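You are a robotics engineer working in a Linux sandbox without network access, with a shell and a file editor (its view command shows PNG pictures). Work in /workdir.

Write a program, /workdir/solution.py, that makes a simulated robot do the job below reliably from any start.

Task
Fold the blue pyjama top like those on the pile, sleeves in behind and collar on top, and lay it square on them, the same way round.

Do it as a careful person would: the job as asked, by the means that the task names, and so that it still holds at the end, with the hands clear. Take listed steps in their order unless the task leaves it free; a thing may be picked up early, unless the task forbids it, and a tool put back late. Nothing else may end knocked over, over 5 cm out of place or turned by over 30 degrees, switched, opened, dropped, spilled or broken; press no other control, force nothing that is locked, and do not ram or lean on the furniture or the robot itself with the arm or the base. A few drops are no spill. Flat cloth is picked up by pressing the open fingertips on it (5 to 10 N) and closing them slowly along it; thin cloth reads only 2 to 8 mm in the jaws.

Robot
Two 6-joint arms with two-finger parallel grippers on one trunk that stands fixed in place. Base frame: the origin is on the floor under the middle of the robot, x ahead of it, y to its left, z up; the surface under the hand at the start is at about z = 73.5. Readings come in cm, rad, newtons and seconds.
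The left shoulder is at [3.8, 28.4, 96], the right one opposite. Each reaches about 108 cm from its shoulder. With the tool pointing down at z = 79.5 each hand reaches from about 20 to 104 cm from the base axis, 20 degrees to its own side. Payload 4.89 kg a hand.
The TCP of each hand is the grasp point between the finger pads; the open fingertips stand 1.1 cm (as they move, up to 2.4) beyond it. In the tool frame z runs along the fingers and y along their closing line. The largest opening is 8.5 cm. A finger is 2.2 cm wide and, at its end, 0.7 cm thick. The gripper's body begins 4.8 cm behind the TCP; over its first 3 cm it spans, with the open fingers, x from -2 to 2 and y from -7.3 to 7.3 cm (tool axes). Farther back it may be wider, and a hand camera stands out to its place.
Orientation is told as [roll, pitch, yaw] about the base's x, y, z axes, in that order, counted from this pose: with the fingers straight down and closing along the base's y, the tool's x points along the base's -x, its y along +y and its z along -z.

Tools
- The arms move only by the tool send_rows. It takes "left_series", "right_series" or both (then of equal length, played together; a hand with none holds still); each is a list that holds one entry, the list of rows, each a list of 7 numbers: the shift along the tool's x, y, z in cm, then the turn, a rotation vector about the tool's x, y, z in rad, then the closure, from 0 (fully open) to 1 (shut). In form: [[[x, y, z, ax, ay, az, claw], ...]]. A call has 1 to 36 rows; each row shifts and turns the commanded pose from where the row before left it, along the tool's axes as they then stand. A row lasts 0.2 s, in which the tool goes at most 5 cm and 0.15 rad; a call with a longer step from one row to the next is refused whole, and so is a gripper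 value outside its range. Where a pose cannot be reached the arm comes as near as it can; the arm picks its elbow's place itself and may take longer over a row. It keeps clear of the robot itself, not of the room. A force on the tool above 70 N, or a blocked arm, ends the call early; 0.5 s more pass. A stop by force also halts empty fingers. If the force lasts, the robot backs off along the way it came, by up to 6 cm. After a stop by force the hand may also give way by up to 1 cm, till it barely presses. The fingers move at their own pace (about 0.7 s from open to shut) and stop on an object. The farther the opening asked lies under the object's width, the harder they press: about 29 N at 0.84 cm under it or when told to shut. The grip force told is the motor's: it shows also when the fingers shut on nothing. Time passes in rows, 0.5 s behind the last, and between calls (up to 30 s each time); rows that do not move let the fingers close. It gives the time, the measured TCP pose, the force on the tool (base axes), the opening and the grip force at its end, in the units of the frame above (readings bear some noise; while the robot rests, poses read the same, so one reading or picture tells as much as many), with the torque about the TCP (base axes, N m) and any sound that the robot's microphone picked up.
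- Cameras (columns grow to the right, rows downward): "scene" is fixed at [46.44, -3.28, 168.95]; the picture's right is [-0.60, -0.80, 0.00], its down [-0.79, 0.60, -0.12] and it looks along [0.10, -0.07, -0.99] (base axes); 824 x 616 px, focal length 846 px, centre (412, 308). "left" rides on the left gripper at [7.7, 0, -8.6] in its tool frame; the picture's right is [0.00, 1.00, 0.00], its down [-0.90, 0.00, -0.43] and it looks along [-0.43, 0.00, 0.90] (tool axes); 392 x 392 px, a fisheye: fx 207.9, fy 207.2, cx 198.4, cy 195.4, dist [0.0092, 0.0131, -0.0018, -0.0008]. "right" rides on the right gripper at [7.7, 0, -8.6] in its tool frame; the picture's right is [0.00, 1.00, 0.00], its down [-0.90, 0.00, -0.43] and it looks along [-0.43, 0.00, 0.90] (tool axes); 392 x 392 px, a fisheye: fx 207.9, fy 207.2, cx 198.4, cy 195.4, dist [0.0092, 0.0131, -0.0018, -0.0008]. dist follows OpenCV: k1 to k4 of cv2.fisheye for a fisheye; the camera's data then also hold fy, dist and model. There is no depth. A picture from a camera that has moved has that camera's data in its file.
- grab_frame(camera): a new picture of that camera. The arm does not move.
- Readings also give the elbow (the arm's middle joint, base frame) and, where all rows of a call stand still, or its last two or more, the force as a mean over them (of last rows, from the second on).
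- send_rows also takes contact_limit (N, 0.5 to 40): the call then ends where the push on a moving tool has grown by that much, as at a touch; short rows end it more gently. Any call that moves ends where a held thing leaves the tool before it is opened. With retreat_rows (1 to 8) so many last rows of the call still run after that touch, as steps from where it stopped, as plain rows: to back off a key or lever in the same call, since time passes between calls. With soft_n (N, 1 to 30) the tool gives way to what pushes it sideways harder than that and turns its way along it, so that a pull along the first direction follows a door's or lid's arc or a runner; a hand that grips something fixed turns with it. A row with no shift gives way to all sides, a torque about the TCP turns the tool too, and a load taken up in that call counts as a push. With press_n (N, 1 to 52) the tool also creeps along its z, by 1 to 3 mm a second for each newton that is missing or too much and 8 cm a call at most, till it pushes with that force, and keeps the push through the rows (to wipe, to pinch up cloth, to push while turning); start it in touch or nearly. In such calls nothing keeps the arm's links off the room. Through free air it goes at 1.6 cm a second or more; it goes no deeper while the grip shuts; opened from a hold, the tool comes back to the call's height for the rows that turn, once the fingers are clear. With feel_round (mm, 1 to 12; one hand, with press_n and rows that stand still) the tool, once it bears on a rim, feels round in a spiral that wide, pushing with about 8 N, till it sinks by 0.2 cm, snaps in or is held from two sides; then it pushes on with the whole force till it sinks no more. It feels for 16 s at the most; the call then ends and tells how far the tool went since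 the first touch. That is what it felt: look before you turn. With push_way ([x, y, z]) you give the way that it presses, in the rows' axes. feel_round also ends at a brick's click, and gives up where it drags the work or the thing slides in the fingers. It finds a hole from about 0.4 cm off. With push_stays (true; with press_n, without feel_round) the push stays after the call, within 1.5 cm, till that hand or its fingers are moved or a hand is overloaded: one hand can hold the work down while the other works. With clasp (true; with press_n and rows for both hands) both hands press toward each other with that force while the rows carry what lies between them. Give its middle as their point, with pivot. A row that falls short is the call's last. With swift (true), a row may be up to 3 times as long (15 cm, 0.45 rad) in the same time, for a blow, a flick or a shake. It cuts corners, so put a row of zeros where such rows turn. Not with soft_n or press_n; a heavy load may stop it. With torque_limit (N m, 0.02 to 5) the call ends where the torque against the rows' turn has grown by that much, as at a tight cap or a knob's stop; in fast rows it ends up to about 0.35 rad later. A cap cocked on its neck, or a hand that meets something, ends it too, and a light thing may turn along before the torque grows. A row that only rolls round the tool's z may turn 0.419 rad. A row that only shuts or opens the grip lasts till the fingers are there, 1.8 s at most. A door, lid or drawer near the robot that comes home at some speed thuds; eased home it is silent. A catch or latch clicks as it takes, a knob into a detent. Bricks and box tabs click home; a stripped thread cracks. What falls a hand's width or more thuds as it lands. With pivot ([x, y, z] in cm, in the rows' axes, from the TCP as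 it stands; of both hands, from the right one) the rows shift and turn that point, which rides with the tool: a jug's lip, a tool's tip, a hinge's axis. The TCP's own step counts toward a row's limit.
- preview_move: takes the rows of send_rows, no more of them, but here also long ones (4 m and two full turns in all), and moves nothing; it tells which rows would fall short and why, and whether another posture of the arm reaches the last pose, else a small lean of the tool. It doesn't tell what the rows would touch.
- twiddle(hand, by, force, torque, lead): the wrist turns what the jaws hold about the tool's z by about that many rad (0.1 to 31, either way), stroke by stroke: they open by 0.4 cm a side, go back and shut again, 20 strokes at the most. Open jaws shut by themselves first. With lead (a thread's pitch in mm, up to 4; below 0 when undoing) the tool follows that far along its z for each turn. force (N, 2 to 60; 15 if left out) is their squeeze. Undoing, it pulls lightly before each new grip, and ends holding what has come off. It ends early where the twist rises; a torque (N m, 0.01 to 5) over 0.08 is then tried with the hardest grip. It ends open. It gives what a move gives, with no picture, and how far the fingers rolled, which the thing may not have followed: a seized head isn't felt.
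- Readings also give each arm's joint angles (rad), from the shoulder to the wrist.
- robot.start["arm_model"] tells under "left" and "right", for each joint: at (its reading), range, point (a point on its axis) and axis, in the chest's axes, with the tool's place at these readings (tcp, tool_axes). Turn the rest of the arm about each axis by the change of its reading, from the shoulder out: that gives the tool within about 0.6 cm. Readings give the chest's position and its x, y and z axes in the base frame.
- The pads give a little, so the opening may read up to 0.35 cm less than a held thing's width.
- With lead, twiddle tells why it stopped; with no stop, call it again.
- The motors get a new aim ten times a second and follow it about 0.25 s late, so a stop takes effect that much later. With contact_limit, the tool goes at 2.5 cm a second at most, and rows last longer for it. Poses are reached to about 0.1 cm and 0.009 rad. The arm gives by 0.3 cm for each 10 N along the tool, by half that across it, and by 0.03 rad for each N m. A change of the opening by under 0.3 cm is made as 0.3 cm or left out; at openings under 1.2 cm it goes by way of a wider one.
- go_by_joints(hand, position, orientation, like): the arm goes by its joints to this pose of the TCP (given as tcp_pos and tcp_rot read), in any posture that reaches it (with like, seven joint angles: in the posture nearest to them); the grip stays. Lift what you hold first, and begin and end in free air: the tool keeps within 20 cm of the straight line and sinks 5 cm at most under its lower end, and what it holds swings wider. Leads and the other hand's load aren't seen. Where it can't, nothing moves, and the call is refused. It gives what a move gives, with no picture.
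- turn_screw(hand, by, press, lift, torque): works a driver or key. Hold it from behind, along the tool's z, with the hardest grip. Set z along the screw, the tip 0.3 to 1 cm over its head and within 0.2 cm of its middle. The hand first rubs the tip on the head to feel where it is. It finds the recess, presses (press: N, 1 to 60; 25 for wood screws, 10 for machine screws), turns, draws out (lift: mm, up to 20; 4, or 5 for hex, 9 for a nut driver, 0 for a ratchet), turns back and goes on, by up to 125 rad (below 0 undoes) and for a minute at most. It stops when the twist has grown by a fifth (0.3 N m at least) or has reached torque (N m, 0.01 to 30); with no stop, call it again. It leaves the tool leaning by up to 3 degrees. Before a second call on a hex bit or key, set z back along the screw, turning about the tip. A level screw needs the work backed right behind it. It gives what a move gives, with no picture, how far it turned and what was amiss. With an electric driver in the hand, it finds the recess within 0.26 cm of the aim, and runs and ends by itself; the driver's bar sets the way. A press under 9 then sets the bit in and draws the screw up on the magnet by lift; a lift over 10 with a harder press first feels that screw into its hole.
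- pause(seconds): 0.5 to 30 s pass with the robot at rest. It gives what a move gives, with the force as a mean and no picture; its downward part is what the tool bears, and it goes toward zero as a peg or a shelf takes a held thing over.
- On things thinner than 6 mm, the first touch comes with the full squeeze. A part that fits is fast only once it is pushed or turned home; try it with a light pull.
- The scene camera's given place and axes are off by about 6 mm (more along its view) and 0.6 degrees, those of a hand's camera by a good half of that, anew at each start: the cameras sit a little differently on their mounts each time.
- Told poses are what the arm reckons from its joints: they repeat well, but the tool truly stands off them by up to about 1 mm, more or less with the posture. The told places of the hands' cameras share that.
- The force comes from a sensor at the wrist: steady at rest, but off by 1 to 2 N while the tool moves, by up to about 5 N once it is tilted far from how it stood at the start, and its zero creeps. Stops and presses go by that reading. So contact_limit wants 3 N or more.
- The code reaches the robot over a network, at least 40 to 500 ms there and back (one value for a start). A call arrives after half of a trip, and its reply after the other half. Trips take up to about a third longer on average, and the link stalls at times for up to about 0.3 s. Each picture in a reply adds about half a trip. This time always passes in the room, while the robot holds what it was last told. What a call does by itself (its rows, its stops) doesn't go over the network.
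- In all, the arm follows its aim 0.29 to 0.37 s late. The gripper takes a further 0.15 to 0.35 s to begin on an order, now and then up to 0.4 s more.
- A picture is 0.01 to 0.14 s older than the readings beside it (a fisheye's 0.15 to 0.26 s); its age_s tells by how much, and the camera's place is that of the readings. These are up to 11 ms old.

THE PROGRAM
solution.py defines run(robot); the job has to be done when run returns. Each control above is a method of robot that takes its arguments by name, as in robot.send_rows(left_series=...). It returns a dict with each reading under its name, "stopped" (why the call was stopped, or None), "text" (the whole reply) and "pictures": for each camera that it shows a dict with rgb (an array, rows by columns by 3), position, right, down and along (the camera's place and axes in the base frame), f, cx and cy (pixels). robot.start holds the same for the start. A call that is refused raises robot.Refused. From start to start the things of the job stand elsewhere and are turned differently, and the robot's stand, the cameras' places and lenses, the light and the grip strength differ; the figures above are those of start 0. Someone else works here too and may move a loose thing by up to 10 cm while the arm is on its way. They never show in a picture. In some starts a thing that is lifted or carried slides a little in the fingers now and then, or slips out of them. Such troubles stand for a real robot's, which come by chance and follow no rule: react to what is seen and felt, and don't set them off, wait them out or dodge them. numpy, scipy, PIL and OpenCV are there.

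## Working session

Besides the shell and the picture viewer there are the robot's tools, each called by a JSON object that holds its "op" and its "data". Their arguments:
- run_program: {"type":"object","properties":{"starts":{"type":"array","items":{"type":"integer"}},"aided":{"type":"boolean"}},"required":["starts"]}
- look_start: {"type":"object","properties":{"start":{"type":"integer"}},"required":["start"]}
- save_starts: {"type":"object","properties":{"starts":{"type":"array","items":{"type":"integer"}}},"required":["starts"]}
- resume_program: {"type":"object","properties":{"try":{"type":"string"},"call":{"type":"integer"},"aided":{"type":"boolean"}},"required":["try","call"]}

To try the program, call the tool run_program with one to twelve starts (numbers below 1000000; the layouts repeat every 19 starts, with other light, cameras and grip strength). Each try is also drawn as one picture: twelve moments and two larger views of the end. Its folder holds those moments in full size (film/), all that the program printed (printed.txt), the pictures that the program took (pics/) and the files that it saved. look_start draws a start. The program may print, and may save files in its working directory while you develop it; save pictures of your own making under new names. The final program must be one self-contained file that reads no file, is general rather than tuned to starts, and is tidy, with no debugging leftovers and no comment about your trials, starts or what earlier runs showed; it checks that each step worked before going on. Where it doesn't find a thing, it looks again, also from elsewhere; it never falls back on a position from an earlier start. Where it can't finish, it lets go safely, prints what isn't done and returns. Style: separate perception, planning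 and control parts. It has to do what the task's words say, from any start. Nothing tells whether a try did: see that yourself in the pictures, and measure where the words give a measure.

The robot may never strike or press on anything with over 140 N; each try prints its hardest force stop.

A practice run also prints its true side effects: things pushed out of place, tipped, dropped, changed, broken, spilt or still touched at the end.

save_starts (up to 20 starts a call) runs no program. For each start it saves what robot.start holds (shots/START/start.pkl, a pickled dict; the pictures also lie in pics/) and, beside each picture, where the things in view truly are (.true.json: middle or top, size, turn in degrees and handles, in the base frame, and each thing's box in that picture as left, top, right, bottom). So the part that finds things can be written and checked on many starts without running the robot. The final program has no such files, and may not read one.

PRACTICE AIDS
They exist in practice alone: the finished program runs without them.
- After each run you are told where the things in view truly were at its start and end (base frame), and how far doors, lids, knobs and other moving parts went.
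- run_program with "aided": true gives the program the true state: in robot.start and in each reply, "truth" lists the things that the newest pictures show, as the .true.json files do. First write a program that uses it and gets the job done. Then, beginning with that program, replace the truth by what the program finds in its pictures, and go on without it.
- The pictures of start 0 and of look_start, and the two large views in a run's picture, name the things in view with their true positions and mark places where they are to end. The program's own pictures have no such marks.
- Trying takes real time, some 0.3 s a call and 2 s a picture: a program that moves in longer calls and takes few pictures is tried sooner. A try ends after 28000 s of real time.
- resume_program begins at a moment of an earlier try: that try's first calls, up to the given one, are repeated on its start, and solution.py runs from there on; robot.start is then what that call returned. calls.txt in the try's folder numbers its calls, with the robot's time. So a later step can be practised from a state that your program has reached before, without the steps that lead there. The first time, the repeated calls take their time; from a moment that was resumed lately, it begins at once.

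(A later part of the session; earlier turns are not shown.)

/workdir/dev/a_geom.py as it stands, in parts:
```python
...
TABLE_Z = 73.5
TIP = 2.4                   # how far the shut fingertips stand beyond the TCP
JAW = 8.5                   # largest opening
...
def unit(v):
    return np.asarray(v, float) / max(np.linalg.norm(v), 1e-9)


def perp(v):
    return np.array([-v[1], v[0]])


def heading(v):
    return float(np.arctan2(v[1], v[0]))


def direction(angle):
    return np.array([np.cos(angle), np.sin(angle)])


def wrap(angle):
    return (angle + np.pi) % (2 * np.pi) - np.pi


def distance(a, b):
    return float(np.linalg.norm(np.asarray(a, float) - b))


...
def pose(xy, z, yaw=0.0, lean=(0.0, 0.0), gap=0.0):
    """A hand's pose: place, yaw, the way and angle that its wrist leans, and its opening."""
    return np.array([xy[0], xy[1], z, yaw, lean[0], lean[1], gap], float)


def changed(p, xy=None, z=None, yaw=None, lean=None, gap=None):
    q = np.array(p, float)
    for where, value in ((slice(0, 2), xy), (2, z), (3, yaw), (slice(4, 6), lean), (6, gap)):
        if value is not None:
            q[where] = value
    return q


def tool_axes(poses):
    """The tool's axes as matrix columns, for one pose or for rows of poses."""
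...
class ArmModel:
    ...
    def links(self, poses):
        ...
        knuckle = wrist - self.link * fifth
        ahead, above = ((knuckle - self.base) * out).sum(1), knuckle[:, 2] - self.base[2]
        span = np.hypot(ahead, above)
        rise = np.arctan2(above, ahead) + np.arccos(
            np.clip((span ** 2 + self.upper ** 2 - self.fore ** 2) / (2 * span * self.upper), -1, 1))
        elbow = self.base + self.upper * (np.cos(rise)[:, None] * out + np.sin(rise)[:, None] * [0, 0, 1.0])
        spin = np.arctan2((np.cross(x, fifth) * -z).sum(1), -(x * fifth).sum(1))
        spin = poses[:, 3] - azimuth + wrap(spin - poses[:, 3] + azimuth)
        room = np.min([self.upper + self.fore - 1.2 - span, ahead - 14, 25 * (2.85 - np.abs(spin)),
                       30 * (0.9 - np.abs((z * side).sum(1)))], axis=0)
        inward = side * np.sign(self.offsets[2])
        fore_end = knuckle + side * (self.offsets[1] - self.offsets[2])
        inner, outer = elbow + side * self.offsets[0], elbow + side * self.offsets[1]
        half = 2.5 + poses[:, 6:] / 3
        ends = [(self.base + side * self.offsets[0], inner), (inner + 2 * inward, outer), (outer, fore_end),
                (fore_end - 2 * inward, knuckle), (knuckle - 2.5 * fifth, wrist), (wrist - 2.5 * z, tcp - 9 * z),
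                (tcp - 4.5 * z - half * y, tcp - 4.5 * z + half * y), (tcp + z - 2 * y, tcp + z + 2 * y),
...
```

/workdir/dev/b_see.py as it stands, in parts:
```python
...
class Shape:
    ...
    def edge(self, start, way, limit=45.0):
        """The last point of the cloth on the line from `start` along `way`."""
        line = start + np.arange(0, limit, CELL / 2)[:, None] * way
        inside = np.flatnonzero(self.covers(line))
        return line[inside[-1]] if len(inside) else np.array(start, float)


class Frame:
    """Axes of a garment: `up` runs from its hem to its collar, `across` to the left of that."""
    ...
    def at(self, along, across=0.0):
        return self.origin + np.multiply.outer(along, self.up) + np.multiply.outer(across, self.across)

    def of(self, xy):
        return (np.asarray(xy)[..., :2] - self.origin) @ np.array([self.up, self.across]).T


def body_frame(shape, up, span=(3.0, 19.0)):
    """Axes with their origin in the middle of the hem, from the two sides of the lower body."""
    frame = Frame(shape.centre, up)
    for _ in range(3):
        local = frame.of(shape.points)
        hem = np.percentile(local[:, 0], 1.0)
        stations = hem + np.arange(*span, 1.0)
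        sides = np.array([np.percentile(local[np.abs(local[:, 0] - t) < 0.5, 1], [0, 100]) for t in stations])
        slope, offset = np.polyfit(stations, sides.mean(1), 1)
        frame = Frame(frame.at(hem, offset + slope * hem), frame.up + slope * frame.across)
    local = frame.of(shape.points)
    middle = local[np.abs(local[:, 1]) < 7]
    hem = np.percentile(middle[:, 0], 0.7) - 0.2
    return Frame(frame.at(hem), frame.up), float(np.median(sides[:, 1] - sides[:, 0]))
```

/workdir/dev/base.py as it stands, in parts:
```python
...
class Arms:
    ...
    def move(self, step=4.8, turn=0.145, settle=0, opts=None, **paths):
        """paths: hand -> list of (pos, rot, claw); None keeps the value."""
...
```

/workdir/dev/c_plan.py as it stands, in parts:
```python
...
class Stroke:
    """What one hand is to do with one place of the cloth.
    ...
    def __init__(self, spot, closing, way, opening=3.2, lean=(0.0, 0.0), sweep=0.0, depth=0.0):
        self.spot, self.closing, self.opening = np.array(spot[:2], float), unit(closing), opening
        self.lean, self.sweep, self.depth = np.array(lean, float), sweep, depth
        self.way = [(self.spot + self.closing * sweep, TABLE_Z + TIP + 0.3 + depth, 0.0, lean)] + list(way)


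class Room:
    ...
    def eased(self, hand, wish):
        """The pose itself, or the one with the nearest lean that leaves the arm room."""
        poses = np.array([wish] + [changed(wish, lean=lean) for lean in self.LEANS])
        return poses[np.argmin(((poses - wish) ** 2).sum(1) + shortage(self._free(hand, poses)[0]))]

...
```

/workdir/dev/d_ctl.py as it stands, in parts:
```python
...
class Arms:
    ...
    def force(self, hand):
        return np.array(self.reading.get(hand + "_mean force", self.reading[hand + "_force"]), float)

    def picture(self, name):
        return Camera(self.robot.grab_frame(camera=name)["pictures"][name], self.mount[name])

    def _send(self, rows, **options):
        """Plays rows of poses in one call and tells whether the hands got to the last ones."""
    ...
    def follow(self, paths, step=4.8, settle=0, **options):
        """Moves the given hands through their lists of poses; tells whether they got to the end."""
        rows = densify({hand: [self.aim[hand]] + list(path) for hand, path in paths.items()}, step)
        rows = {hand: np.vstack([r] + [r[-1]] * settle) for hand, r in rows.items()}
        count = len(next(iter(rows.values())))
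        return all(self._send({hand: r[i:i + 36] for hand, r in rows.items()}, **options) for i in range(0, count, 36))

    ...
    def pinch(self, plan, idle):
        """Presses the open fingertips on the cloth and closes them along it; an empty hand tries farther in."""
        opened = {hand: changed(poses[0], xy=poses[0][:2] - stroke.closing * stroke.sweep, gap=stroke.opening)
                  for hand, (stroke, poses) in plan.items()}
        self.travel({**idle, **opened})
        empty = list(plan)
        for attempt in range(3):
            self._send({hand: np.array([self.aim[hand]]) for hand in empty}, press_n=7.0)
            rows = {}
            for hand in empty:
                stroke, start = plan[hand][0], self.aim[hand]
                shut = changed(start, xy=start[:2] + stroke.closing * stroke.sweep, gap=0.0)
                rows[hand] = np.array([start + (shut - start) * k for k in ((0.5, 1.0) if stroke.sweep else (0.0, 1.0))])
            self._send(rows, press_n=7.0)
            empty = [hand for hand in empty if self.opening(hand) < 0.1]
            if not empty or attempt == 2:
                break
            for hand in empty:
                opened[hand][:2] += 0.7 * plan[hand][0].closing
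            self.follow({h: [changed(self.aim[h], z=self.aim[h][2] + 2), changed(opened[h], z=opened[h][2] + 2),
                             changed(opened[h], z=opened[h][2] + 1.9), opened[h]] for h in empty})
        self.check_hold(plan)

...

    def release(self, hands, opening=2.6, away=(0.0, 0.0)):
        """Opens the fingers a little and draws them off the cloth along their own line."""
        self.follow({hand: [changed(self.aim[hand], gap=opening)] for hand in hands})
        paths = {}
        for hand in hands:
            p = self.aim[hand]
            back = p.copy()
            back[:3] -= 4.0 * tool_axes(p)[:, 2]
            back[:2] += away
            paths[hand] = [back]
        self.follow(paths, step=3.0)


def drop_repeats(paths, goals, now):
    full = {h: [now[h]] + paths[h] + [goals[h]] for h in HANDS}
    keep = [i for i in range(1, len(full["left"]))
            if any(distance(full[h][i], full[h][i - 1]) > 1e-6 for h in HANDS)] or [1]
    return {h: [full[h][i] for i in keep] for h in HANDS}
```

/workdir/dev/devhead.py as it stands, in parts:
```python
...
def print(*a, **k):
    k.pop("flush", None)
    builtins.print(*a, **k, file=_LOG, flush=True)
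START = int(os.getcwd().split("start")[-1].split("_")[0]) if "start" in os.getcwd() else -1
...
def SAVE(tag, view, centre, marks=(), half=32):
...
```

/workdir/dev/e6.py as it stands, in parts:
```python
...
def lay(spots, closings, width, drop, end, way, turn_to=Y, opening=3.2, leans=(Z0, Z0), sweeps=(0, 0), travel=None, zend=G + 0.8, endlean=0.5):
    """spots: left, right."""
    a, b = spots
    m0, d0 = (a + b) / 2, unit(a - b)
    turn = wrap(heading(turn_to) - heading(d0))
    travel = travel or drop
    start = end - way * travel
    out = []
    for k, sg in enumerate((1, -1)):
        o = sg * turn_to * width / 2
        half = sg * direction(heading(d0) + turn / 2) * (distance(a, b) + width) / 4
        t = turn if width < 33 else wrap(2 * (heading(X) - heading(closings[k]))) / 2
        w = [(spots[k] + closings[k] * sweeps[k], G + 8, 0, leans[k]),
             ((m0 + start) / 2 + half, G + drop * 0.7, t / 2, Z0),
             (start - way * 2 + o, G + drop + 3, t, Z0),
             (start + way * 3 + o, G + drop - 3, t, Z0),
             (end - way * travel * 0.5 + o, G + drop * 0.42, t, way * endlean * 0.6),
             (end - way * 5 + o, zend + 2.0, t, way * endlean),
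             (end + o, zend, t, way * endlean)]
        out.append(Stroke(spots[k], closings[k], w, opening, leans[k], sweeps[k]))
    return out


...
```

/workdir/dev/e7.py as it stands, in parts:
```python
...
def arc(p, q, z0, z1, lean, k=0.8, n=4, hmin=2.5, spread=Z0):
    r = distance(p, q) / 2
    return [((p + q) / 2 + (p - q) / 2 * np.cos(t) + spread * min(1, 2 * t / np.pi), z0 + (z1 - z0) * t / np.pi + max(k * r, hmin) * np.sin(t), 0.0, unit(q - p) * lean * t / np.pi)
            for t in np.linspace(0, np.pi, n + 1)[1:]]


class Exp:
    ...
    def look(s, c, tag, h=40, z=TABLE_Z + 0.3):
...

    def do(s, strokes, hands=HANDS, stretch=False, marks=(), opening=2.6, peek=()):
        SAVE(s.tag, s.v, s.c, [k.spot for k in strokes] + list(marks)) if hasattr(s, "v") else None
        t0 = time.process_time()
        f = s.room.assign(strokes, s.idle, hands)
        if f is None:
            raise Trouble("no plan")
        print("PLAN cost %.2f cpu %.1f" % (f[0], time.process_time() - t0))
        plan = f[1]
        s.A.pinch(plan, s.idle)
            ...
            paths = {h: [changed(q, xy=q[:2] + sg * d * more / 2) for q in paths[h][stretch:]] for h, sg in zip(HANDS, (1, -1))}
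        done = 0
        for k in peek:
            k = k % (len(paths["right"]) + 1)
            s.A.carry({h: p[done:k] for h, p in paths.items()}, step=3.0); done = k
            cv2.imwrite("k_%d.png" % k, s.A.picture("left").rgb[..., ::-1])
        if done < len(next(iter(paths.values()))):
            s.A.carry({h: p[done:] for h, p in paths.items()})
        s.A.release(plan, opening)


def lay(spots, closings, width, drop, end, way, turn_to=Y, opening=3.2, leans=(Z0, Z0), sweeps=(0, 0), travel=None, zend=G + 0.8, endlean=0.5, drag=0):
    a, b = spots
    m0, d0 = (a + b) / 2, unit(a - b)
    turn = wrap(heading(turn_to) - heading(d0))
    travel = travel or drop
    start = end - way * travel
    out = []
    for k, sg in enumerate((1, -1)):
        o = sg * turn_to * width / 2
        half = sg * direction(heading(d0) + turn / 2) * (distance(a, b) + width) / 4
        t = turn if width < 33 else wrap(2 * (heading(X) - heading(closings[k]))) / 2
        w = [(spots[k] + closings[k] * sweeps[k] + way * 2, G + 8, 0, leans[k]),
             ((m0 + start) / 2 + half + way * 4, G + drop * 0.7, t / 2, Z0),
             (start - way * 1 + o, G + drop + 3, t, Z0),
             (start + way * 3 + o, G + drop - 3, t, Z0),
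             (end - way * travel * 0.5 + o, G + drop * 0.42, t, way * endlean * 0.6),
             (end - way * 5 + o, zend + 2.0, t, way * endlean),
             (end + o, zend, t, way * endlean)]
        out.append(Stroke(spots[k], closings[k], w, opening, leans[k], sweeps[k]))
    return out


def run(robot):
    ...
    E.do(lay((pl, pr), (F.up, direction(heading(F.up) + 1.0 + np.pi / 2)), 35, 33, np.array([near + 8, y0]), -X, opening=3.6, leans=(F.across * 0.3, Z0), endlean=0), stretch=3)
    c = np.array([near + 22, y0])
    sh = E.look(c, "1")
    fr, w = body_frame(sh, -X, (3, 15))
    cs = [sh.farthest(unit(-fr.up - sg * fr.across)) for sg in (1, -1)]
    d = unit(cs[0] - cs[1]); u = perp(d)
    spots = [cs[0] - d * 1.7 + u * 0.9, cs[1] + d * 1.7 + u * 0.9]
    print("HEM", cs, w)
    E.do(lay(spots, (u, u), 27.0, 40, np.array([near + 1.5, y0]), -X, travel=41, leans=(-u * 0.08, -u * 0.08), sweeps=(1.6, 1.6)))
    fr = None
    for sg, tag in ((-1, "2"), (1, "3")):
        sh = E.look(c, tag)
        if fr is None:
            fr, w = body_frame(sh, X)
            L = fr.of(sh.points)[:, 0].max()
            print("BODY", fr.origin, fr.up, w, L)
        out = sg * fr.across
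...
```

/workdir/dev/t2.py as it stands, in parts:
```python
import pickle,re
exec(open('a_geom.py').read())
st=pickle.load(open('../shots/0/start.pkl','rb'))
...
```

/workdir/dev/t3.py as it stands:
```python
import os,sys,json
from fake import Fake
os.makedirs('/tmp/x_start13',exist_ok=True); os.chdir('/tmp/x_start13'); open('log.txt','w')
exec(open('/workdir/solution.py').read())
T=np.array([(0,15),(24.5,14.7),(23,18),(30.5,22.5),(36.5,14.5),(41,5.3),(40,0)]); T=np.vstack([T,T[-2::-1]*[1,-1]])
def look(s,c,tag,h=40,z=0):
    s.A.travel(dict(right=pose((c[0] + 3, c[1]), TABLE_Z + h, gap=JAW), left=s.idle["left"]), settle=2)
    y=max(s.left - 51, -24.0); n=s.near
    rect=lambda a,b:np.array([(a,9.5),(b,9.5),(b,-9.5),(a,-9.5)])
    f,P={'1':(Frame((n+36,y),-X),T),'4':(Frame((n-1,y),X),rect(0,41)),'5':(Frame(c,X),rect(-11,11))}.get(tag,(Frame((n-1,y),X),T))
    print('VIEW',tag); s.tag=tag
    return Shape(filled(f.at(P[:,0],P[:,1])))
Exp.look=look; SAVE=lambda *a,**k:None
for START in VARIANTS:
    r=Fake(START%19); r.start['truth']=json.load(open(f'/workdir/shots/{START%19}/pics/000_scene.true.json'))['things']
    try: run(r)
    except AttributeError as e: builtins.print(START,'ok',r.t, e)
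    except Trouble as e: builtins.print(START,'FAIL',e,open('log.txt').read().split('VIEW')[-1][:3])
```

View /workdir/v/a.jpg

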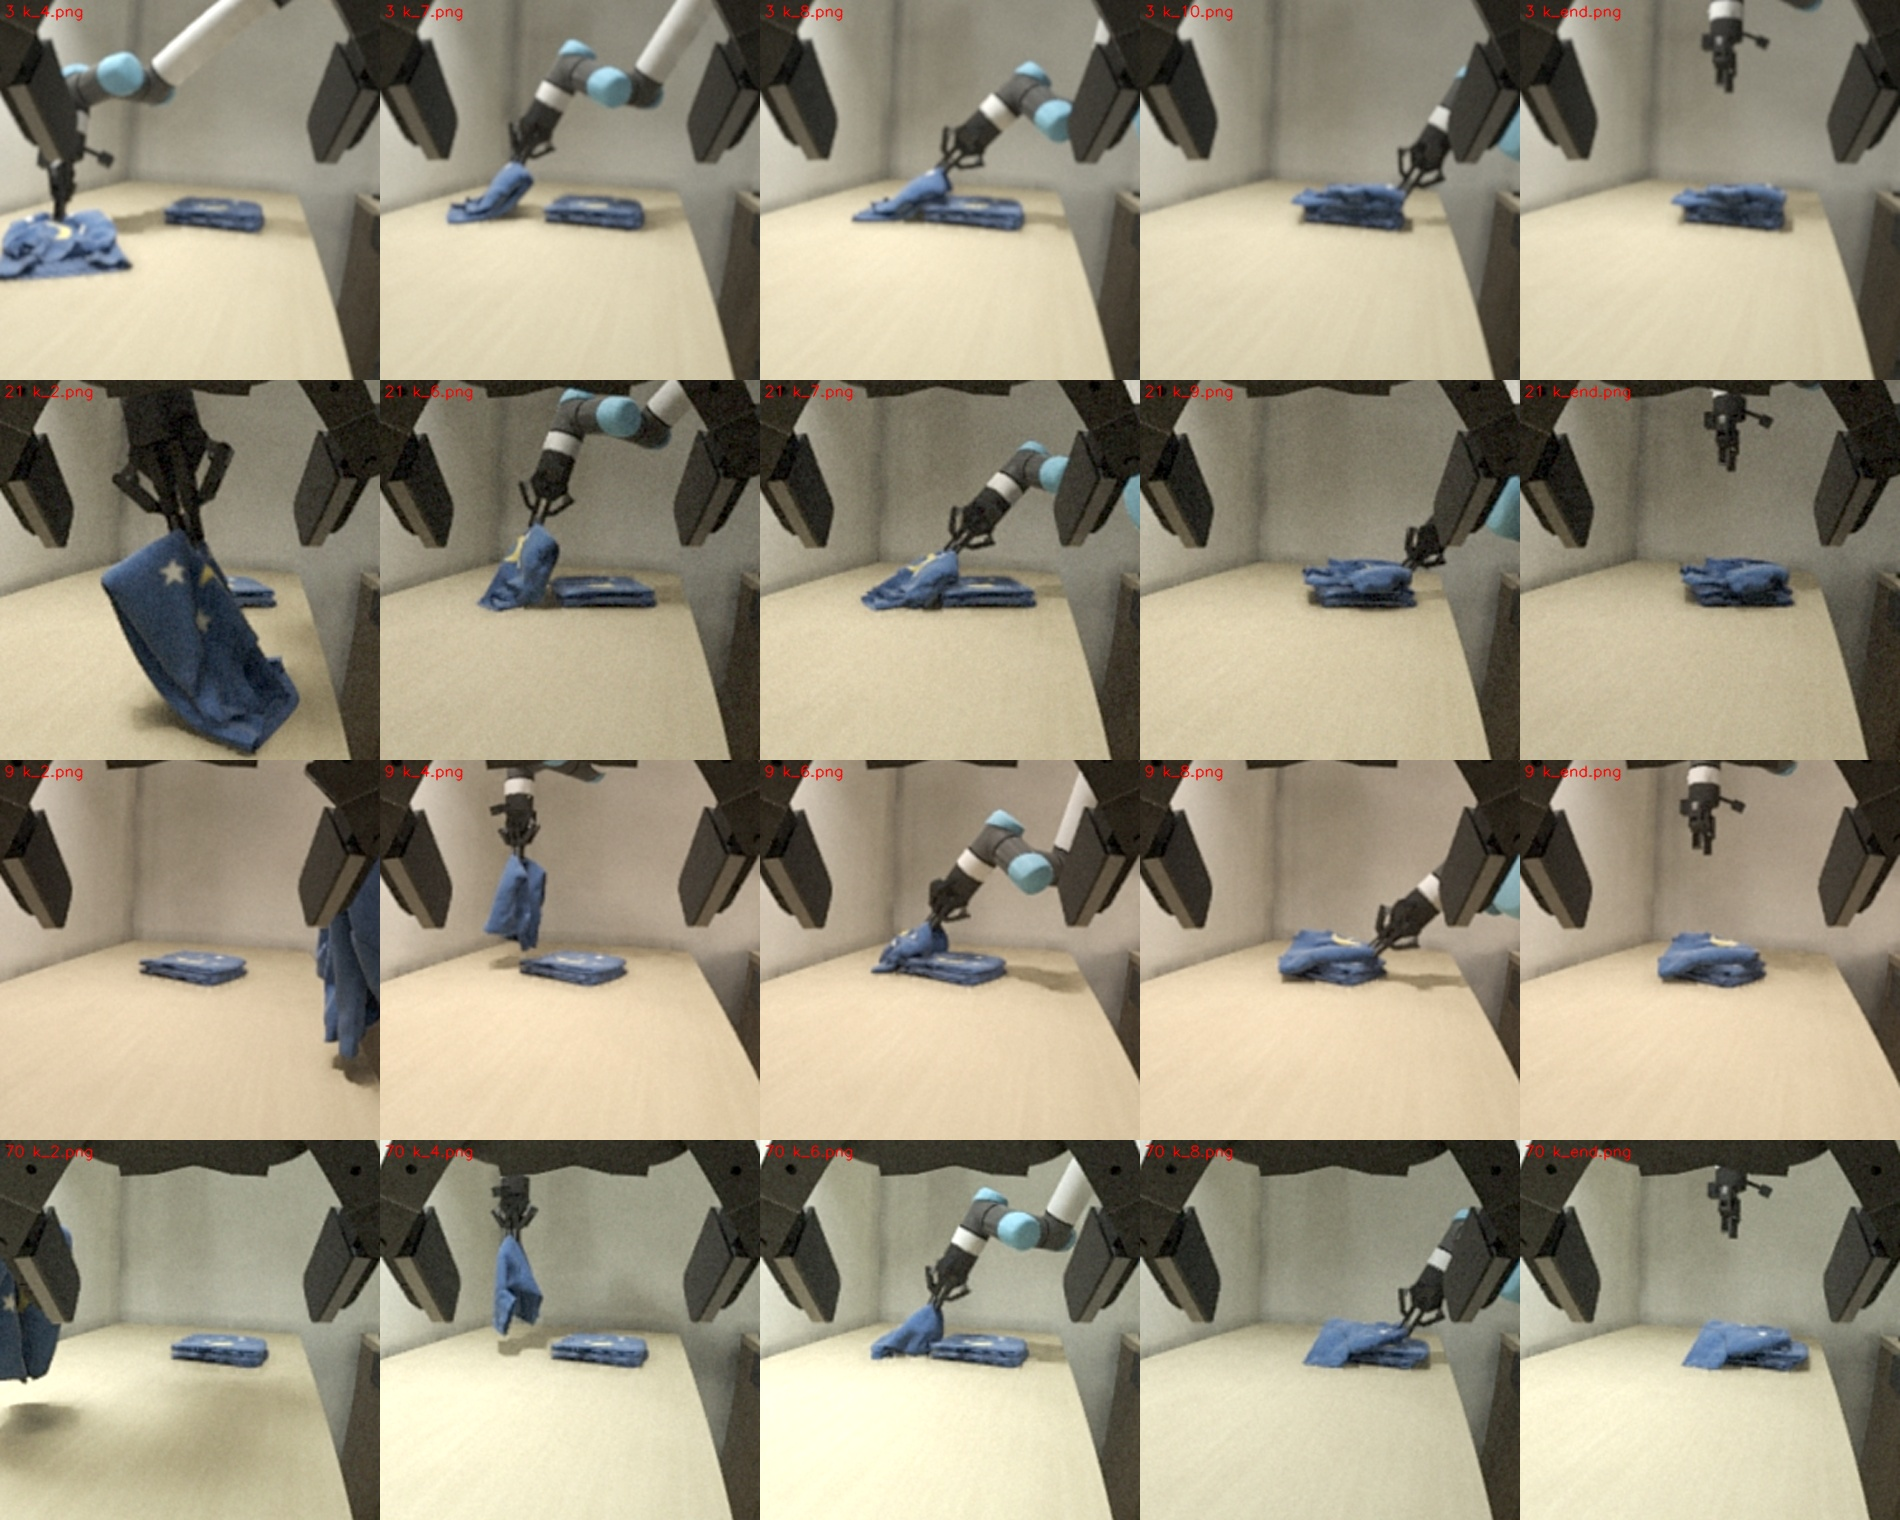

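```bash
cd /workdir
for s in 3 32 9 70; do echo == $s; grep -A9 "STRIP" runs/010_start$s/log.txt | sed 's/  */ /g; s/{.press_n.: 7.0}/P/' | cut -c1-190; grep "VIEW [45]" runs/010_start$s/log.txt | cut -c1-300; done; tail -12 runs/010_start32/log.txt | sed 's/  */ /g' | cut -c1-160
```

```text
== 3
STRIP [ 28.25 -23.77] [ 1. -0.03] 18.63384148611553 42.485965405635824
PLAN cost 0.92 cpu 1.3
 mv t=89.6 w=757 n=18 | l [ 68.35 -17.52 76.37 -1.6 0.15 -0.01] g3.15 F[1.0, 0.2, 1.0] | r [ 67.85 -32.31 76.61 1.54 0.15 -0. ] g3.25 F[0.2, -0.3, -0.2] 
 mv t=90.6 w=767 n=1 P | l [ 68.36 -17.52 76.32 -1.6 0.15 -0.01] g3.15 F[0.6, 0.8, 3.6] | r [ 67.71 -32.36 76.32 1.54 0.15 -0. ] g3.25 F[-0.4, 0.0, 0.2] 
 mv t=92.4 w=792 n=2 P | l [ 66.67 -17.48 76.31 -1.6 0.15 -0.01] g0.4 F[1.2, -0.5, 4.3] | r [ 66.12 -32.26 76.26 1.54 0.15 0. ] g0.29 F[1.5, -0.9, 10.5] 
 mv t=96.2 w=839 n=15 | l [ 31.83 -16.3 77.82 -1.6 -0.5 -0. ] g0.4 F[-1.7, -0.3, -0.5] | r [ 32.59 -31.66 77.34 1.54 -0. -0. ] g0.25 F[0.5, 1.1, 2.2] 
 mv t=97.8 w=858 n=1 | l [ 31.84 -16.28 77.8 -1.6 -0.5 -0. ] g2.6 F[-2.0, 0.1, -0.8] | r [ 32.59 -31.64 77.25 1.54 -0. -0. ] g2.64 F[-0.7, 0.3, 0.7] 
 mv t=98.9 w=868 n=2 | l [ 29.92 -16.23 81.25 -1.6 -0.5 -0. ] g2.6 F[-1.7, 0.1, -1.0] | r [ 32.56 -31.65 81.33 1.54 -0. -0. ] g2.64 F[-0.8, 0.0, 0.1] 
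 mv t=103.0 w=878 n=16 | l [40.04 2.97 92.04 -1.3 -0.2 0.85] g8.51 F[2.7, -0.7, -5.8] | r [ 41.36 -24.08 103.37 0. 0. 0. ] g8.51 F[-0.4, -0.3, 0.2] 
VIEW 5 area 402 [{'own_corners': [[28.4, -27.8, 75.1], [28.6, -19.6, 75.0], [43.1, -21.9, 74.5], [42.8, -24.9, 74.0]], 'neck': [33.0, -22.7, 76.5], 'top_z': 78.1, 'lies_open': 0.29, 'corners
VIEW 4 area 777 [{'own_corners': [[28.4, -28.5, 75.3], [28.8, -19.5, 75.0], [58.6, -25.8, 76.1], [62.4, -22.6, 74.7]], 'neck': [70.4, -23.8, 73.7], 'top_z': 77.1, 'lies_open': 0.55, 'corners': [[27.2, -33.1, 74.4], [68.0, -33.3, 74.3], [68.7, -16.3, 74.4], [27.2, -14.6, 73.3]]}]
VIEW 5 area 402 [{'own_corners': [[28.4, -27.8, 75.1], [28.6, -19.6, 75.0], [43.1, -21.9, 74.5], [42.8, -24.9, 74.0]], 'neck': [33.0, -22.7, 76.5], 'top_z': 78.1, 'lies_open': 0.29, 'corners': [[27.2, -33.3, 74.1], [47.8, -34.0, 74.9], [49.1, -14.4, 74.2], [27.1, -14.6, 73.2]]}]
== 32
STRIP [ 28.5 -16.72] [ 1. -0.03] 19.631721270959545 42.63992204102525
PLAN cost 0.51 cpu 1.2
 mv t=104.9 w=911 n=17 | l [ 68.95 -10.06 76.82 -1.6 0.15 -0. ] g3.21 F[-0.6, -0.4, 0.6] | r [ 68.39 -25.6 76.6 1.55 0.15 -0. ] g3.21 F[0.0, -1.4, 0.7] 
 mv t=106.1 w=920 n=1 P | l [ 68.88 -10.01 76.48 -1.6 0.15 -0. ] g3.21 F[-0.2, -0.6, 0.2] | r [ 68.4 -25.6 76.27 1.55 0.15 -0. ] g3.21 F[-0.4, -0.5, 0.6] 
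 mv t=108.1 w=938 n=2 P | l [67.28 -9.97 76.39 -1.6 0.15 -0. ] g0.24 F[0.6, -0.9, 0.4] | r [ 66.74 -25.54 76.23 1.55 0.15 -0. ] g0.51 F[-1.4, -1.2, 9.1] 
 mv t=112.7 w=978 n=18 | l [32.06 -8.59 77.73 -1.6 -0.6 0.01] g0.24 F[-0.1, -0.9, 2.8] | r [ 32.38 -24.65 77.53 1.54 -0.18 0.18] g0.24 F[0.0, 0.6, 1.3] 
 mv t=114.5 w=996 n=1 | l [32.06 -8.61 77.75 -1.6 -0.6 0.01] g2.64 F[0.3, -0.2, 2.5] | r [ 32.35 -24.7 77.49 1.54 -0.18 0.18] g2.64 F[-0.6, -0.1, 0.1] 
 mv t=116.0 w=1008 n=2 | l [29.73 -8.57 81.05 -1.6 -0.6 0.01] g2.64 F[-0.1, -0.6, 1.6] | r [ 31.61 -24. 81.35 1.54 -0.18 0.18] g2.64 F[-0.3, -0.5, 0.2] 
 mv t=120.2 w=1015 n=16 | l [40.06 3.1 92. -1.29 -0.2 0.85] g8.52 F[-2.0, -2.4, 2.7] | r [ 41.67 -16.93 103.5 -0. -0. -0. ] g8.52 F[-0.4, -0.6, -0.5] 
VIEW 5 area 435 [{'own_corners': [[29.1, -22.2, 75.6], [29.2, -11.2, 75.8], [42.6, -8.5, 74.6], [39.7, -22.7, 74.4]], 'neck': [30.9, -16.1, 76.4], 'top_z': 78.7, 'lies_open': 0.31, 'corners'
VIEW 4 area 814 [{'own_corners': [[28.8, -22.3, 76.1], [29.2, -10.6, 76.2], [60.7, -19.2, 75.5], [63.5, -18.5, 75.0]], 'neck': [70.8, -17.1, 73.7], 'top_z': 77.1, 'lies_open': 0.56, 'corners': [[28.0, -26.1, 74.1], [68.8, -26.5, 74.6], [69.1, -7.5, 74.2], [27.5, -7.7, 73.8]]}]
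VIEW 5 area 435 [{'own_corners': [[29.1, -22.2, 75.6], [29.2, -11.2, 75.8], [42.6, -8.5, 74.6], [39.7, -22.7, 74.4]], 'neck': [30.9, -16.1, 76.4], 'top_z': 78.7, 'lies_open': 0.31, 'corners': [[28.0, -26.2, 74.1], [48.4, -27.3, 75.7], [48.4, -6.7, 74.3], [27.4, -7.7, 73.6]]}]
== 9
STRIP [ 23.43 -23.07] [ 1. -0.] 18.803607232497008 41.55643657146126
PLAN cost 0.73 cpu 1.0
 mv t=91.8 w=806 n=17 | l [ 62.91 -15.74 76.7 -1.57 0.14 -0. ] g3.15 F[0.0, -0.6, 0.0] | r [ 62.78 -30.54 76.6 1.57 0.15 -0. ] g3.23 F[0.2, 0.2, 1.2] 
 mv t=92.8 w=813 n=1 P | l [ 62.92 -15.79 76.46 -1.57 0.14 -0. ] g3.15 F[0.1, -0.5, 0.4] | r [ 62.77 -30.54 76.39 1.57 0.15 -0. ] g3.23 F[0.3, 0.5, 0.6] 
 mv t=95.2 w=839 n=2 P | l [ 61.29 -15.72 76.44 -1.57 0.15 -0. ] g0.23 F[0.6, 0.3, 1.7] | r [ 61.12 -30.59 76.23 1.57 0.15 0. ] g0.46 F[-0.9, 0.7, 6.4] 
 mv t=100.4 w=891 n=18 | l [ 26.16 -15.38 77.85 -1.57 -0.29 0. ] g0.23 F[-0.2, -0.1, 1.0] | r [ 27.03 -30.92 77.67 1.57 0.25 -0. ] g0.34 F[0.5, 1.5, 2.7] 
 mv t=101.8 w=903 n=1 | l [ 26.15 -15.38 77.85 -1.57 -0.29 0. ] g2.62 F[-0.6, 0.6, -0.4] | r [ 27.04 -30.91 77.63 1.57 0.25 -0. ] g2.55 F[0.6, 0.7, 1.6] 
 mv t=102.9 w=911 n=2 | l [ 24.98 -15.35 81.64 -1.57 -0.29 0. ] g2.62 F[0.0, 0.4, -1.0] | r [ 28.04 -30.97 81.5 1.57 0.25 -0. ] g2.55 F[-0.2, 0.7, 0.8] 
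 mv t=106.8 w=918 n=16 | l [40.02 3.01 92.05 -1.3 -0.2 0.85] g8.47 F[3.1, 0.6, 2.4] | r [ 35.55 -23.19 103.39 0. 0. -0. ] g8.51 F[0.1, 0.2, 0.2] 
VIEW 5 area 408 [{'own_corners': [[22.5, -26.7, 75.6], [24.1, -16.5, 74.2], [32.5, -20.7, 74.2], [32.9, -25.7, 74.9]], 'neck': [26.9, -23.6, 75.6], 'top_z': 77.8, 'lies_open': 0.3, 'corners'
VIEW 4 area 770 [{'own_corners': [[22.7, -27.6, 74.9], [24.1, -16.7, 74.2], [55.1, -22.3, 75.1], [54.0, -21.1, 74.5]], 'neck': [64.7, -23.9, 73.7], 'top_z': 77.5, 'lies_open': 0.54, 'corners': [[62.2, -33.1, 74.5], [62.9, -14.3, 74.9], [22.8, -12.5, 74.3], [21.8, -31.7, 73.1]]}]
VIEW 5 area 408 [{'own_corners': [[22.5, -26.7, 75.6], [24.1, -16.5, 74.2], [32.5, -20.7, 74.2], [32.9, -25.7, 74.9]], 'neck': [26.9, -23.6, 75.6], 'top_z': 77.8, 'lies_open': 0.3, 'corners': [[41.5, -33.8, 75.0], [43.0, -13.0, 75.0], [23.6, -11.8, 73.9], [21.5, -31.1, 73.1]]}]
== 70
STRIP [ 28.4 -16.63] [1. 0.] 18.599975763981213 42.80025935492265
PLAN cost 0.42 cpu 1.4
 mv t=95.4 w=765 n=15 | l [28.46 -8.81 76.41 -1.57 -0.15 0.14] g3.17 F[-0.4, 0.6, -0.5] | r [ 27.93 -23.64 76.48 1.57 -0.15 0.15] g3.17 F[-0.9, -0.4, 1.1] 
 mv t=96.7 w=780 n=1 P | l [28.5 -8.87 76.2 -1.57 -0.15 0.14] g3.17 F[-1.0, 0.5, 0.5] | r [ 27.85 -23.57 76.39 1.57 -0.15 0.15] g3.17 F[-0.5, 0.2, 0.8] 
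 mv t=98.6 w=801 n=2 P | l [30.11 -8.87 76.35 -1.57 -0.15 0.15] g0.32 F[-1.4, 0.2, 3.9] | r [ 29.58 -23.64 76.37 1.57 -0.15 0.15] g0.4 F[-0.6, 0.6, 3.0] 
 mv t=103.4 w=858 n=18 | l [69.1 -8.99 77.64 -1.57 0.26 0. ] g0.29 F[-0.3, -0.2, 0.3] | r [ 70.29 -24.2 77.78 1.57 0.5 0. ] g0.36 F[1.4, 0.6, -0.5] 
 mv t=105.1 w=876 n=1 | l [69.08 -9.01 77.59 -1.57 0.26 0. ] g2.56 F[-0.4, -0.3, 0.0] | r [ 70.27 -24.22 77.78 1.57 0.5 0. ] g2.65 F[1.4, 0.3, -0.9] 
 mv t=106.6 w=889 n=2 | l [70.09 -9.01 81.44 -1.57 0.26 0. ] g2.56 F[0.0, -0.3, -0.5] | r [ 72.15 -24.19 81.28 1.57 0.49 0. ] g2.65 F[1.1, 0.3, -1.3] 
 mv t=111.0 w=909 n=17 | l [39.91 2.96 92.01 -1.3 -0.2 0.85] g8.51 F[-1.6, -0.2, -0.9] | r [ 63.87 -16.68 103.52 0. 0.01 -0. ] g8.51 F[0.1, 0.0, 0.3] 
VIEW 5 area 397 [{'own_corners': [[72.3, -21.3, 73.7], [70.2, -12.1, 74.7], [62.0, -18.6, 74.9], [54.5, -19.8, 75.3]], 'neck': [70.7, -17.6, 73.7], 'top_z': 78.2, 'lies_open': 0.29, 'corners
VIEW 4 area 786 [{'own_corners': [[27.8, -21.1, 75.5], [29.0, -12.9, 74.7], [61.7, -18.4, 75.9], [53.6, -19.5, 75.4]], 'neck': [70.5, -18.0, 73.7], 'top_z': 77.5, 'lies_open': 0.55, 'corners': [[26.7, -25.6, 73.3], [70.4, -23.7, 73.7], [68.1, -7.8, 74.6], [27.4, -7.5, 74.7]]}]
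VIEW 5 area 397 [{'own_corners': [[72.3, -21.3, 73.7], [70.2, -12.1, 74.7], [62.0, -18.6, 74.9], [54.5, -19.8, 75.3]], 'neck': [70.7, -17.6, 73.7], 'top_z': 78.2, 'lies_open': 0.29, 'corners': [[51.7, -26.0, 75.2], [73.0, -25.3, 73.9], [71.1, -6.7, 74.5], [49.9, -7.5, 74.6]]}]
PLAN cost 0.22 cpu 0.1
 mv t=125.0 w=1025 n=15 | l [40.06 3.1 92. -1.3 -0.2 0.85] g8.52 F[-2.3, -2.1, 2.8] | r [ 48.17 -17.69 76.5 1.55 0. 0. ] g4.53 F[0.2, -0.2, 1.0] 
 mv t=126.2 w=1035 n=1 {'press_n': 7.0} | r [ 48.17 -17.71 76.32 1.54 0. 0. ] g4.53 F[-0.1, -0.7, 0.3] 
 mv t=130.3 w=1073 n=2 {'press_n': 7.0} | r [ 48.14 -17.67 76.32 1.54 0. 0. ] g0.69 F[-1.6, -0.8, 7.5] 
 mv t=133.5 w=1108 n=11 | r [ 34.02 -17.33 100.56 1.54 -0. -0. ] g0.63 F[-0.1, -0.8, -0.3] 
 mv t=140.1 w=1166 n=24 | r [ 73.34 -67.05 102.96 -1.64 0. -0. ] g0.51 F[0.1, -0.7, -0.8] 
 mv t=143.5 w=1206 n=9 | r [ 61.39 -66.05 85.95 -1.65 -0.49 0.04] g0.48 F[0.0, -0.2, 0.2] 
 mv t=146.9 w=1240 n=9 | r [ 39.28 -64.7 81.59 -1.64 -0.5 0. ] g0.48 F[0.2, -0.6, 0.0] 
 mv t=149.1 w=1254 n=1 | r [ 39.31 -64.7 81.61 -1.64 -0.5 0. ] g3.0 F[-0.5, -0.1, 0.1] 
 mv t=150.5 w=1257 n=2 | r [ 37.41 -64.69 85.12 -1.64 -0.5 0. ] g3.0 F[-0.8, -0.6, -1.1] 
 mv t=154.7 w=1261 n=16 | l [39.93 3.09 92. -1.3 -0.2 0.85] g8.52 F[-1.1, -2.3, 3.5] | r [ 53.47 -65.34 103.48 0. -0. 0. ] g8.52 F[-0.3, -0.3, -0.3] 
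VIEW 6 area 432 [{'own_corners': [[58.9, -58.4, 75.2], [60.3, -66.5, 74.6], [58.5, -77.3, 73.7], [54.6, -53.7, 73.6]], 'neck': [57.0, -68.4, 79.4], 'top_z': 84.
```

```bash
cd /workdir/dev; cp e7.py old/; python3 - <<'E'
s=open('a_geom.py').read()
s=s.replace("self.upper + self.fore - 1.2 - span, ahead - 14,","self.upper + self.fore - 1.2 - span, ahead - 14, np.hypot(v[:, 0], v[:, 1]) - 28.5,")
open('a_geom.py','w').write(s)
s=open('c_plan.py').read()
s=s.replace("TABLE_Z + TIP + 0.3 + depth","TABLE_Z + TIP + 0.2 + depth")
open('c_plan.py','w').write(s)
s=open('d_ctl.py').read()
s=s.replace("self._send({hand: np.array([self.aim[hand]]) for hand in empty}, press_n=7.0)\n","""for _ in range(3):
                self._send({hand: np.array([self.aim[hand]] * 3) for hand in empty}, press_n=7.0)
                if min(self.force(hand)[2] for hand in empty) > 4.0:
                    break
""")
a=s.index('    def release('); b=s.index('def drop_repeats')
s=s[:a]+'''    def release(self, paths, opening=1.8):
        """Opens the fingers a little and draws them off the cloth, on along the way that they came."""
        moves = {}
        for hand, path in paths.items():
            p = self.aim[hand]
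            onward = unit(path[-1][:2] - path[-2][:2])
            opened = changed(p, xy=p[:2] + onward * opening / 3, gap=opening)
            back = opened.copy()
            back[:3] -= 3.5 * tool_axes(p)[:, 2]
            back[:2] += 1.5 * onward
            moves[hand] = opened, self.room.eased(hand, back)
        self.follow({hand: [move[0]] for hand, move in moves.items()}, settle=1)
        self.follow({hand: [move[1]] for hand, move in moves.items()}, step=2.0)


'''+s[b:]
open('d_ctl.py','w').write(s)
s=open('e7.py').read()
s=s.replace("s.A.release(plan, opening)","s.A.release(paths, opening)").replace("opening=2.6, peek","opening=1.8, peek")
s=s.replace("t = turn if width < 33 else","t = turn if width < 33 else")
s=s.replace("(spots[k] + closings[k] * sweeps[k] + way * 2, G + 8, 0, leans[k]),","(spots[k] + closings[k] * sweeps[k], G + 8, 0, leans[k]),").replace("half + way * 4,","half,").replace("start - way * 1 + o","start - way * 2 + o")
a=s.index("    E.do(lay(spots, (u, u), 27.0")
s=s[:a]+'''    E.do(lay(spots, (u, u), 26.5, 40, np.array([near + 39.5, y0]), X, travel=min(41, near + 39.5 - 24), endlean=0.3))
    sh = E.look(c, "2")
    fr, w = body_frame(sh, -X)
    spots = [sh.edge(fr.at(25, sg * 12.5), fr.up) - fr.up * 1.2 for sg in (-1, 1)]
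    E.do(lay(spots, (-fr.up, -fr.up), 25.5, 37, np.array([near + 38.5, y0]), X, travel=min(40, near + 38.5 - 24)))
    fr = None
    for sg, tag in ((-1, "3"), (1, "4")):
        sh = E.look(c, tag)
        if fr is None:
            fr, w = body_frame(sh, X)
            L = fr.of(sh.points)[:, 0].max()
            print("BODY", fr.origin, fr.up, w, L)
        out = sg * fr.across
        loc = fr.of(sh.outline)
        e1 = sh.edge(fr.at(3.0), out)
        up_part = sh.outline[loc[:, 0] > L - 18]
        tip = up_part[np.argmax(up_part @ unit(out + 0.3 * fr.up))]
        e2 = sh.edge(fr.at(fr.of(tip)[0] + V["cuff_t"]), out)
        strokes = []
        for k, e in enumerate((e1, e2)):
            p = e - out * 0.9
            inner = p - out * 1.6
            tt, ss = fr.of(inner)
            if k == 1 and V["template"]:
                tt, ss = L - 10.5, sg * V["template"]
            q = fr.at(tt, sg * (2 * 9.5 + 0.2) - ss)
            strokes.append(Stroke(p, -out, arc(inner, q, G + 0.3, G + 0.9, 0.6), sweep=1.6, lean=out * 0.08))
        E.do(strokes)
    sh = E.look(c, "5")
    fr, w = body_frame(sh, X, (3, 34))
    L = fr.of(sh.points)[:, 0].max()
    print("STRIP", fr.origin, fr.up, w, L)
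    strokes = []
    way = -fr.up if V["half"] == "collar" else fr.up
    for sg in (1, -1):
        e = sh.edge(fr.at(L / 2, sg * (w / 2 - 1.8)), -way)
        p = e + way * 1.0
        inner = p + way * 1.6
        tt, ss = fr.of(inner)
        q = fr.at((L - 4.0 - tt) if V["half"] == "hem" else (L - 3.5 - tt), ss)
        strokes.append(Stroke(p, way, arc(inner, q, G + 0.5, G + 1.8, 0.7, k=V["k"], n=6, spread=sg * fr.across * 0.4), sweep=1.6, depth=0.2, lean=-way * 0.1))
    E.do(strokes)
    c = fr.at(L / 2 + (-11 if V["half"] == "collar" else 11))
    up = -fr.up
    if V["half"] == "hem":
        sh = E.look(c, "6", h=30, z=TABLE_Z + 1.2)
        loc = fr.of(sh.points); mid = loc[(loc[:, 0] > L - 14) & (loc[:, 0] < L - 5), 1]
        spots = [sh.edge(fr.at(L - 10, s_), fr.up) - fr.up * 1.5 for s_ in (mid.max() - 2.0, mid.min() + 2.0)]
        up = direction(np.pi - V["turn"])
        c = np.array([near + 19, y0])
        st = lay(spots, (-fr.up, -fr.up), distance(*spots) + 0.6, 18, c + up * 7.5, up, turn_to=-perp(up), opening=4.2, sweeps=(2.1, 2.1), leans=(fr.up * 0.1, fr.up * 0.1), travel=20, zend=G + 1.5, endlean=0.7)
        E.do(st, opening=2.2)
    E.idle["left"] = pose((35, 18), 92, -1.3, (-0.2, 0.85), JAW)
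    sh = E.look(c, "7", h=30, z=TABLE_Z + 1.5)
    P = Frame(E.pile[:2], direction(np.radians(E.pile[2])))
    H = G + 4.2
    K = Frame(sh.centre, up)
    for _ in range(3):
        loc = K.of(sh.outline); t0 = np.percentile(loc[:, 0], 5); e = loc[(loc[:, 0] < t0 + 2.5) & (np.abs(loc[:, 1]) < 7)]
        sl, off = np.polyfit(e[:, 1], e[:, 0], 1)
        K = Frame(K.origin, K.up - sl * K.across)
    loc = K.of(sh.points); low = loc[loc[:, 0] < off + 10]
    K = Frame(K.at(off, np.percentile(low[:, 1], [1, 99]).mean()), K.up); w = np.ptp(np.percentile(low[:, 1], [1, 99]))
    print("PACKET", K.origin, K.up, w, K.of(sh.points).max(0))
    g = np.array([V["inset"], -(w / 2 - V["side"])]) if V["grip"] == "corner" else np.array([V["inset"], 0.0])
    pull = unit(g - (10.3, 0)); arm = distance(g, (10.3, 0)); arm += 70 / arm
    T = Frame(P.at(-11.3), P.up)
    closing = unit(K.up + V["diag"] * K.across)
    h0, h1 = K.at(*pull) - K.origin, T.at(*pull) - T.origin
    S, F_ = K.at(*g) - h0 * arm, T.at(*g) - h1 * arm
    F1 = F_ - h1 * 6
    k = distance(S, F1) * (0.42 + 0.08 * abs(wrap(heading(h1) - heading(h0) + 2) - 2))
    u = np.linspace(0, 1, 11)[1:, None]
    B = (1 - u) ** 3 * S + 3 * u * (1 - u) ** 2 * (S + h0 * k) + 3 * u * u * (1 - u) * (F1 - h1 * k) + u ** 3 * F1
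    D = 3 * (1 - u) ** 2 * h0 * k + 6 * u * (1 - u) * (F1 - h1 * k - S - h0 * k) + 3 * u * u * h1 * k
    B, D = np.vstack([B, F_]), np.vstack([D, h1])
    hd = np.unwrap([heading(h0)] + [heading(d) for d in D])
    w_ = []
    for b, h in zip(B, hd[1:]):
        xy = b + direction(h) * arm
        gap = np.linalg.norm(np.maximum(np.abs(P.of(xy)) - (11.5, 9.5), 0))
        w_.append((xy, np.interp(gap, [V["rise"], V["rise"] + 8], [H + V["over"], G + 1.5]), h - hd[0], direction(h) * V["lean"]))
    w_[-1] = w_[-1][:1] + (H + 1.2,) + w_[-1][2:]
    print("PATH", np.array([[*a[0], a[1], a[2]] for a in w_]))
    first = next(i for i, a in enumerate(w_) if a[1] > H + V["over"] - 0.01) + 1
    E.do([Stroke(K.at(*g), closing, w_, opening=4.5, depth=0.3, sweep=0)], hands=("right",), opening=2.4, peek=sorted({min(first, 8), min(first + 1, 9), min(first + 2, 10)}))
    E.look(P.origin, "8", h=30, z=TABLE_Z + 5.8)
    cv2.imwrite("k_end.png", E.A.picture("left").rgb[..., ::-1])
    SAVE("8", E.v, P.origin, [P.at(np.array([-1, -1, 1, 1]) * 11.45, np.array([-1, 1, 1, -1]) * 9.45)])


def var(**k):
    return {**dict(cuff_t=0.3, template=20.0, k=0.8, half="hem", turn=0.5, grip="corner", inset=1.6, side=2.0, diag=0.0, rise=6, over=2.5, lean=0.6), **k}


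VARIANTS = {13: var(), 32: var(diag=1.0, template=0), 51: var(half="collar"), 70: var(half="collar", diag=1.0, k=0.6, template=0), 2: var(diag=1.0, over=3.5), 21: var(half="collar", k=0.5, over=1.5),
            3: var(grip="mid", over=2.5, lean=0.9), 22: var(diag=1, template=21, lean=0.2), 5: var(turn=0, cuff_t=1.5), 24: var(half="collar", template=21, side=3.5), 9: var(side=3.5, template=0), 16: var(half="collar", diag=1, cuff_t=1.5)}
'''
open('e8.py','w').write(s)
s=open('t3.py').read()
a=s.index("    f,P=");b=s.index("    print('VIEW'")
s=s[:a]+"""    f,P={'1':(Frame((n+36,y),-X),T),'2':(Frame((n+41,y),-X),T),'5':(Frame((n,y),X),rect(0,41)),'6':(Frame(c,X),rect(-11,10)),'7':(Frame(c,direction(-VARIANTS[START]['turn']*(VARIANTS[START]['half']=='hem'))),rect(-11,11))}.get(tag,(Frame((n,y),X),T))
"""+s[b:]
open('t3.py','w').write(s)
E
./mk.sh a_geom.py devhead.py b_see.py c_plan.py d_ctl.py e8.py; python3 t3.py; grep PLAN /tmp/x_start13/log.txt | awk '{printf "%s ", $3}'; grep -m1 -A11 PATH /tmp/x_start13/log.txt;  grep -A11 PATH /tmp/x_start13/log.txt | tail -12
```

```text
built
13 FAIL no plan  7

32 FAIL no plan  7

51 FAIL no plan  7

70 FAIL no plan  7

2 FAIL no plan  7

21 FAIL no plan  7

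3 FAIL no plan  7

22 FAIL no plan  7

5 FAIL no plan  7

24 FAIL no plan  7

9 FAIL no plan  7

16 FAIL no plan  7

0.07 0.91 1.04 0.20 0.16 0.28 0.39 0.07 0.91 1.04 0.20 0.16 0.28 0.39 0.07 0.91 1.04 0.20 0.16 1.18 0.07 0.91 1.04 0.20 0.16 1.18 0.07 0.91 1.04 0.20 0.16 0.28 0.39 0.07 0.91 1.04 0.20 0.16 1.17 0.19 1.20 1.59 0.34 0.22 0.96 0.72 0.19 1.20 1.59 0.34 0.22 0.96 0.72 0.18 0.60 0.80 0.18 0.17 0.47 0.58 0.18 0.60 0.80 0.17 0.16 1.15 0.16 1.54 2.16 0.55 0.30 0.91 0.74 0.19 1.20 1.59 0.27 0.22 2.05 PATH [[ 67.71 -18.57  77.4   -0.24]
 [ 73.46 -24.31  77.4   -0.51]
 [ 76.73 -31.43  77.4   -0.8 ]
 [ 77.5  -39.02  77.4   -1.09]
 [ 76.02 -46.38  77.4   -1.38]
 [ 72.59 -53.04  79.62  -1.67]
 [ 67.5  -58.67  82.6   -1.95]
 [ 61.06 -63.07  82.6   -2.22]
 [ 53.58 -66.27  82.6   -2.48]
 [ 45.15 -68.41  82.6   -2.72]
 [ 40.31 -71.95  81.3   -2.72]]
VARIANT {'cuff_t': 0.3, 'template': 0, 'k': 0.8, 'half': 'hem', 'turn': 0.5, 'grip': 'corner', 'inset': 1.6, 'side': 2.0, 'diag': 1.0, 'rise': 6, 'over': 2.5, 'lean': 0.6}
--
PATH [[ 57.97 -17.74  77.4   -0.36]
 [ 66.05 -22.69  77.4   -0.72]
 [ 71.97 -29.25  77.4   -1.03]
 [ 76.12 -36.5   77.4   -1.3 ]
 [ 78.47 -44.27  77.4   -1.55]
 [ 78.4  -52.33  78.12  -1.81]
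 [ 74.9  -59.95  80.94  -2.14]
 [ 67.39 -65.41  82.6   -2.55]
 [ 57.47 -67.11  82.6   -3.  ]
 [ 47.33 -66.33  82.6   -3.39]
 [ 41.97 -69.03  81.3   -3.39]]
```

```bash
cd /workdir/dev; sed -i 's/pose((35, 18), 92, -1.3, (-0.2, 0.85), JAW)/pose((44, 12), 94, -1.3, (-0.2, 0.8), JAW)/' e8.py; ./mk.sh a_geom.py devhead.py b_see.py c_plan.py d_ctl.py e8.py; python3 t3.py | cut -c1-14 | tr '\n' ';'; grep PLAN /tmp/x_start13/log.txt | awk '{printf "%s ", $3}'
```

```text
built
13 ok 167.9 'E;32 ok 168.3 'E;51 ok 151.3999;70 ok 153.3999;2 ok 170.1 'Ex;21 ok 149.1999;3 ok 172.10000;22 ok 169.9000;5 ok 171.70000;24 ok 152.1999;9 ok 172.3 'Ex;16 ok 153.9999;0.07 0.91 1.04 0.20 0.16 0.28 0.39 0.30 0.07 0.91 1.04 0.20 0.16 0.28 0.39 0.39 0.07 0.91 1.04 0.20 0.16 1.18 0.36 0.07 0.91 1.04 0.20 0.16 1.18 0.41 0.07 0.91 1.04 0.20 0.16 0.28 0.39 0.32 0.07 0.91 1.04 0.20 0.16 1.17 0.31 0.19 1.20 1.59 0.34 0.22 0.96 0.72 2.02 0.19 1.20 1.59 0.34 0.22 0.96 0.72 0.05 0.18 0.60 0.80 0.18 0.17 0.47 0.58 0.34 0.18 0.60 0.80 0.17 0.16 1.15 0.37 0.16 1.54 2.16 0.55 0.30 0.91 0.74 0.61 0.19 1.20 1.59 0.27 0.22 2.05 0.44 
```

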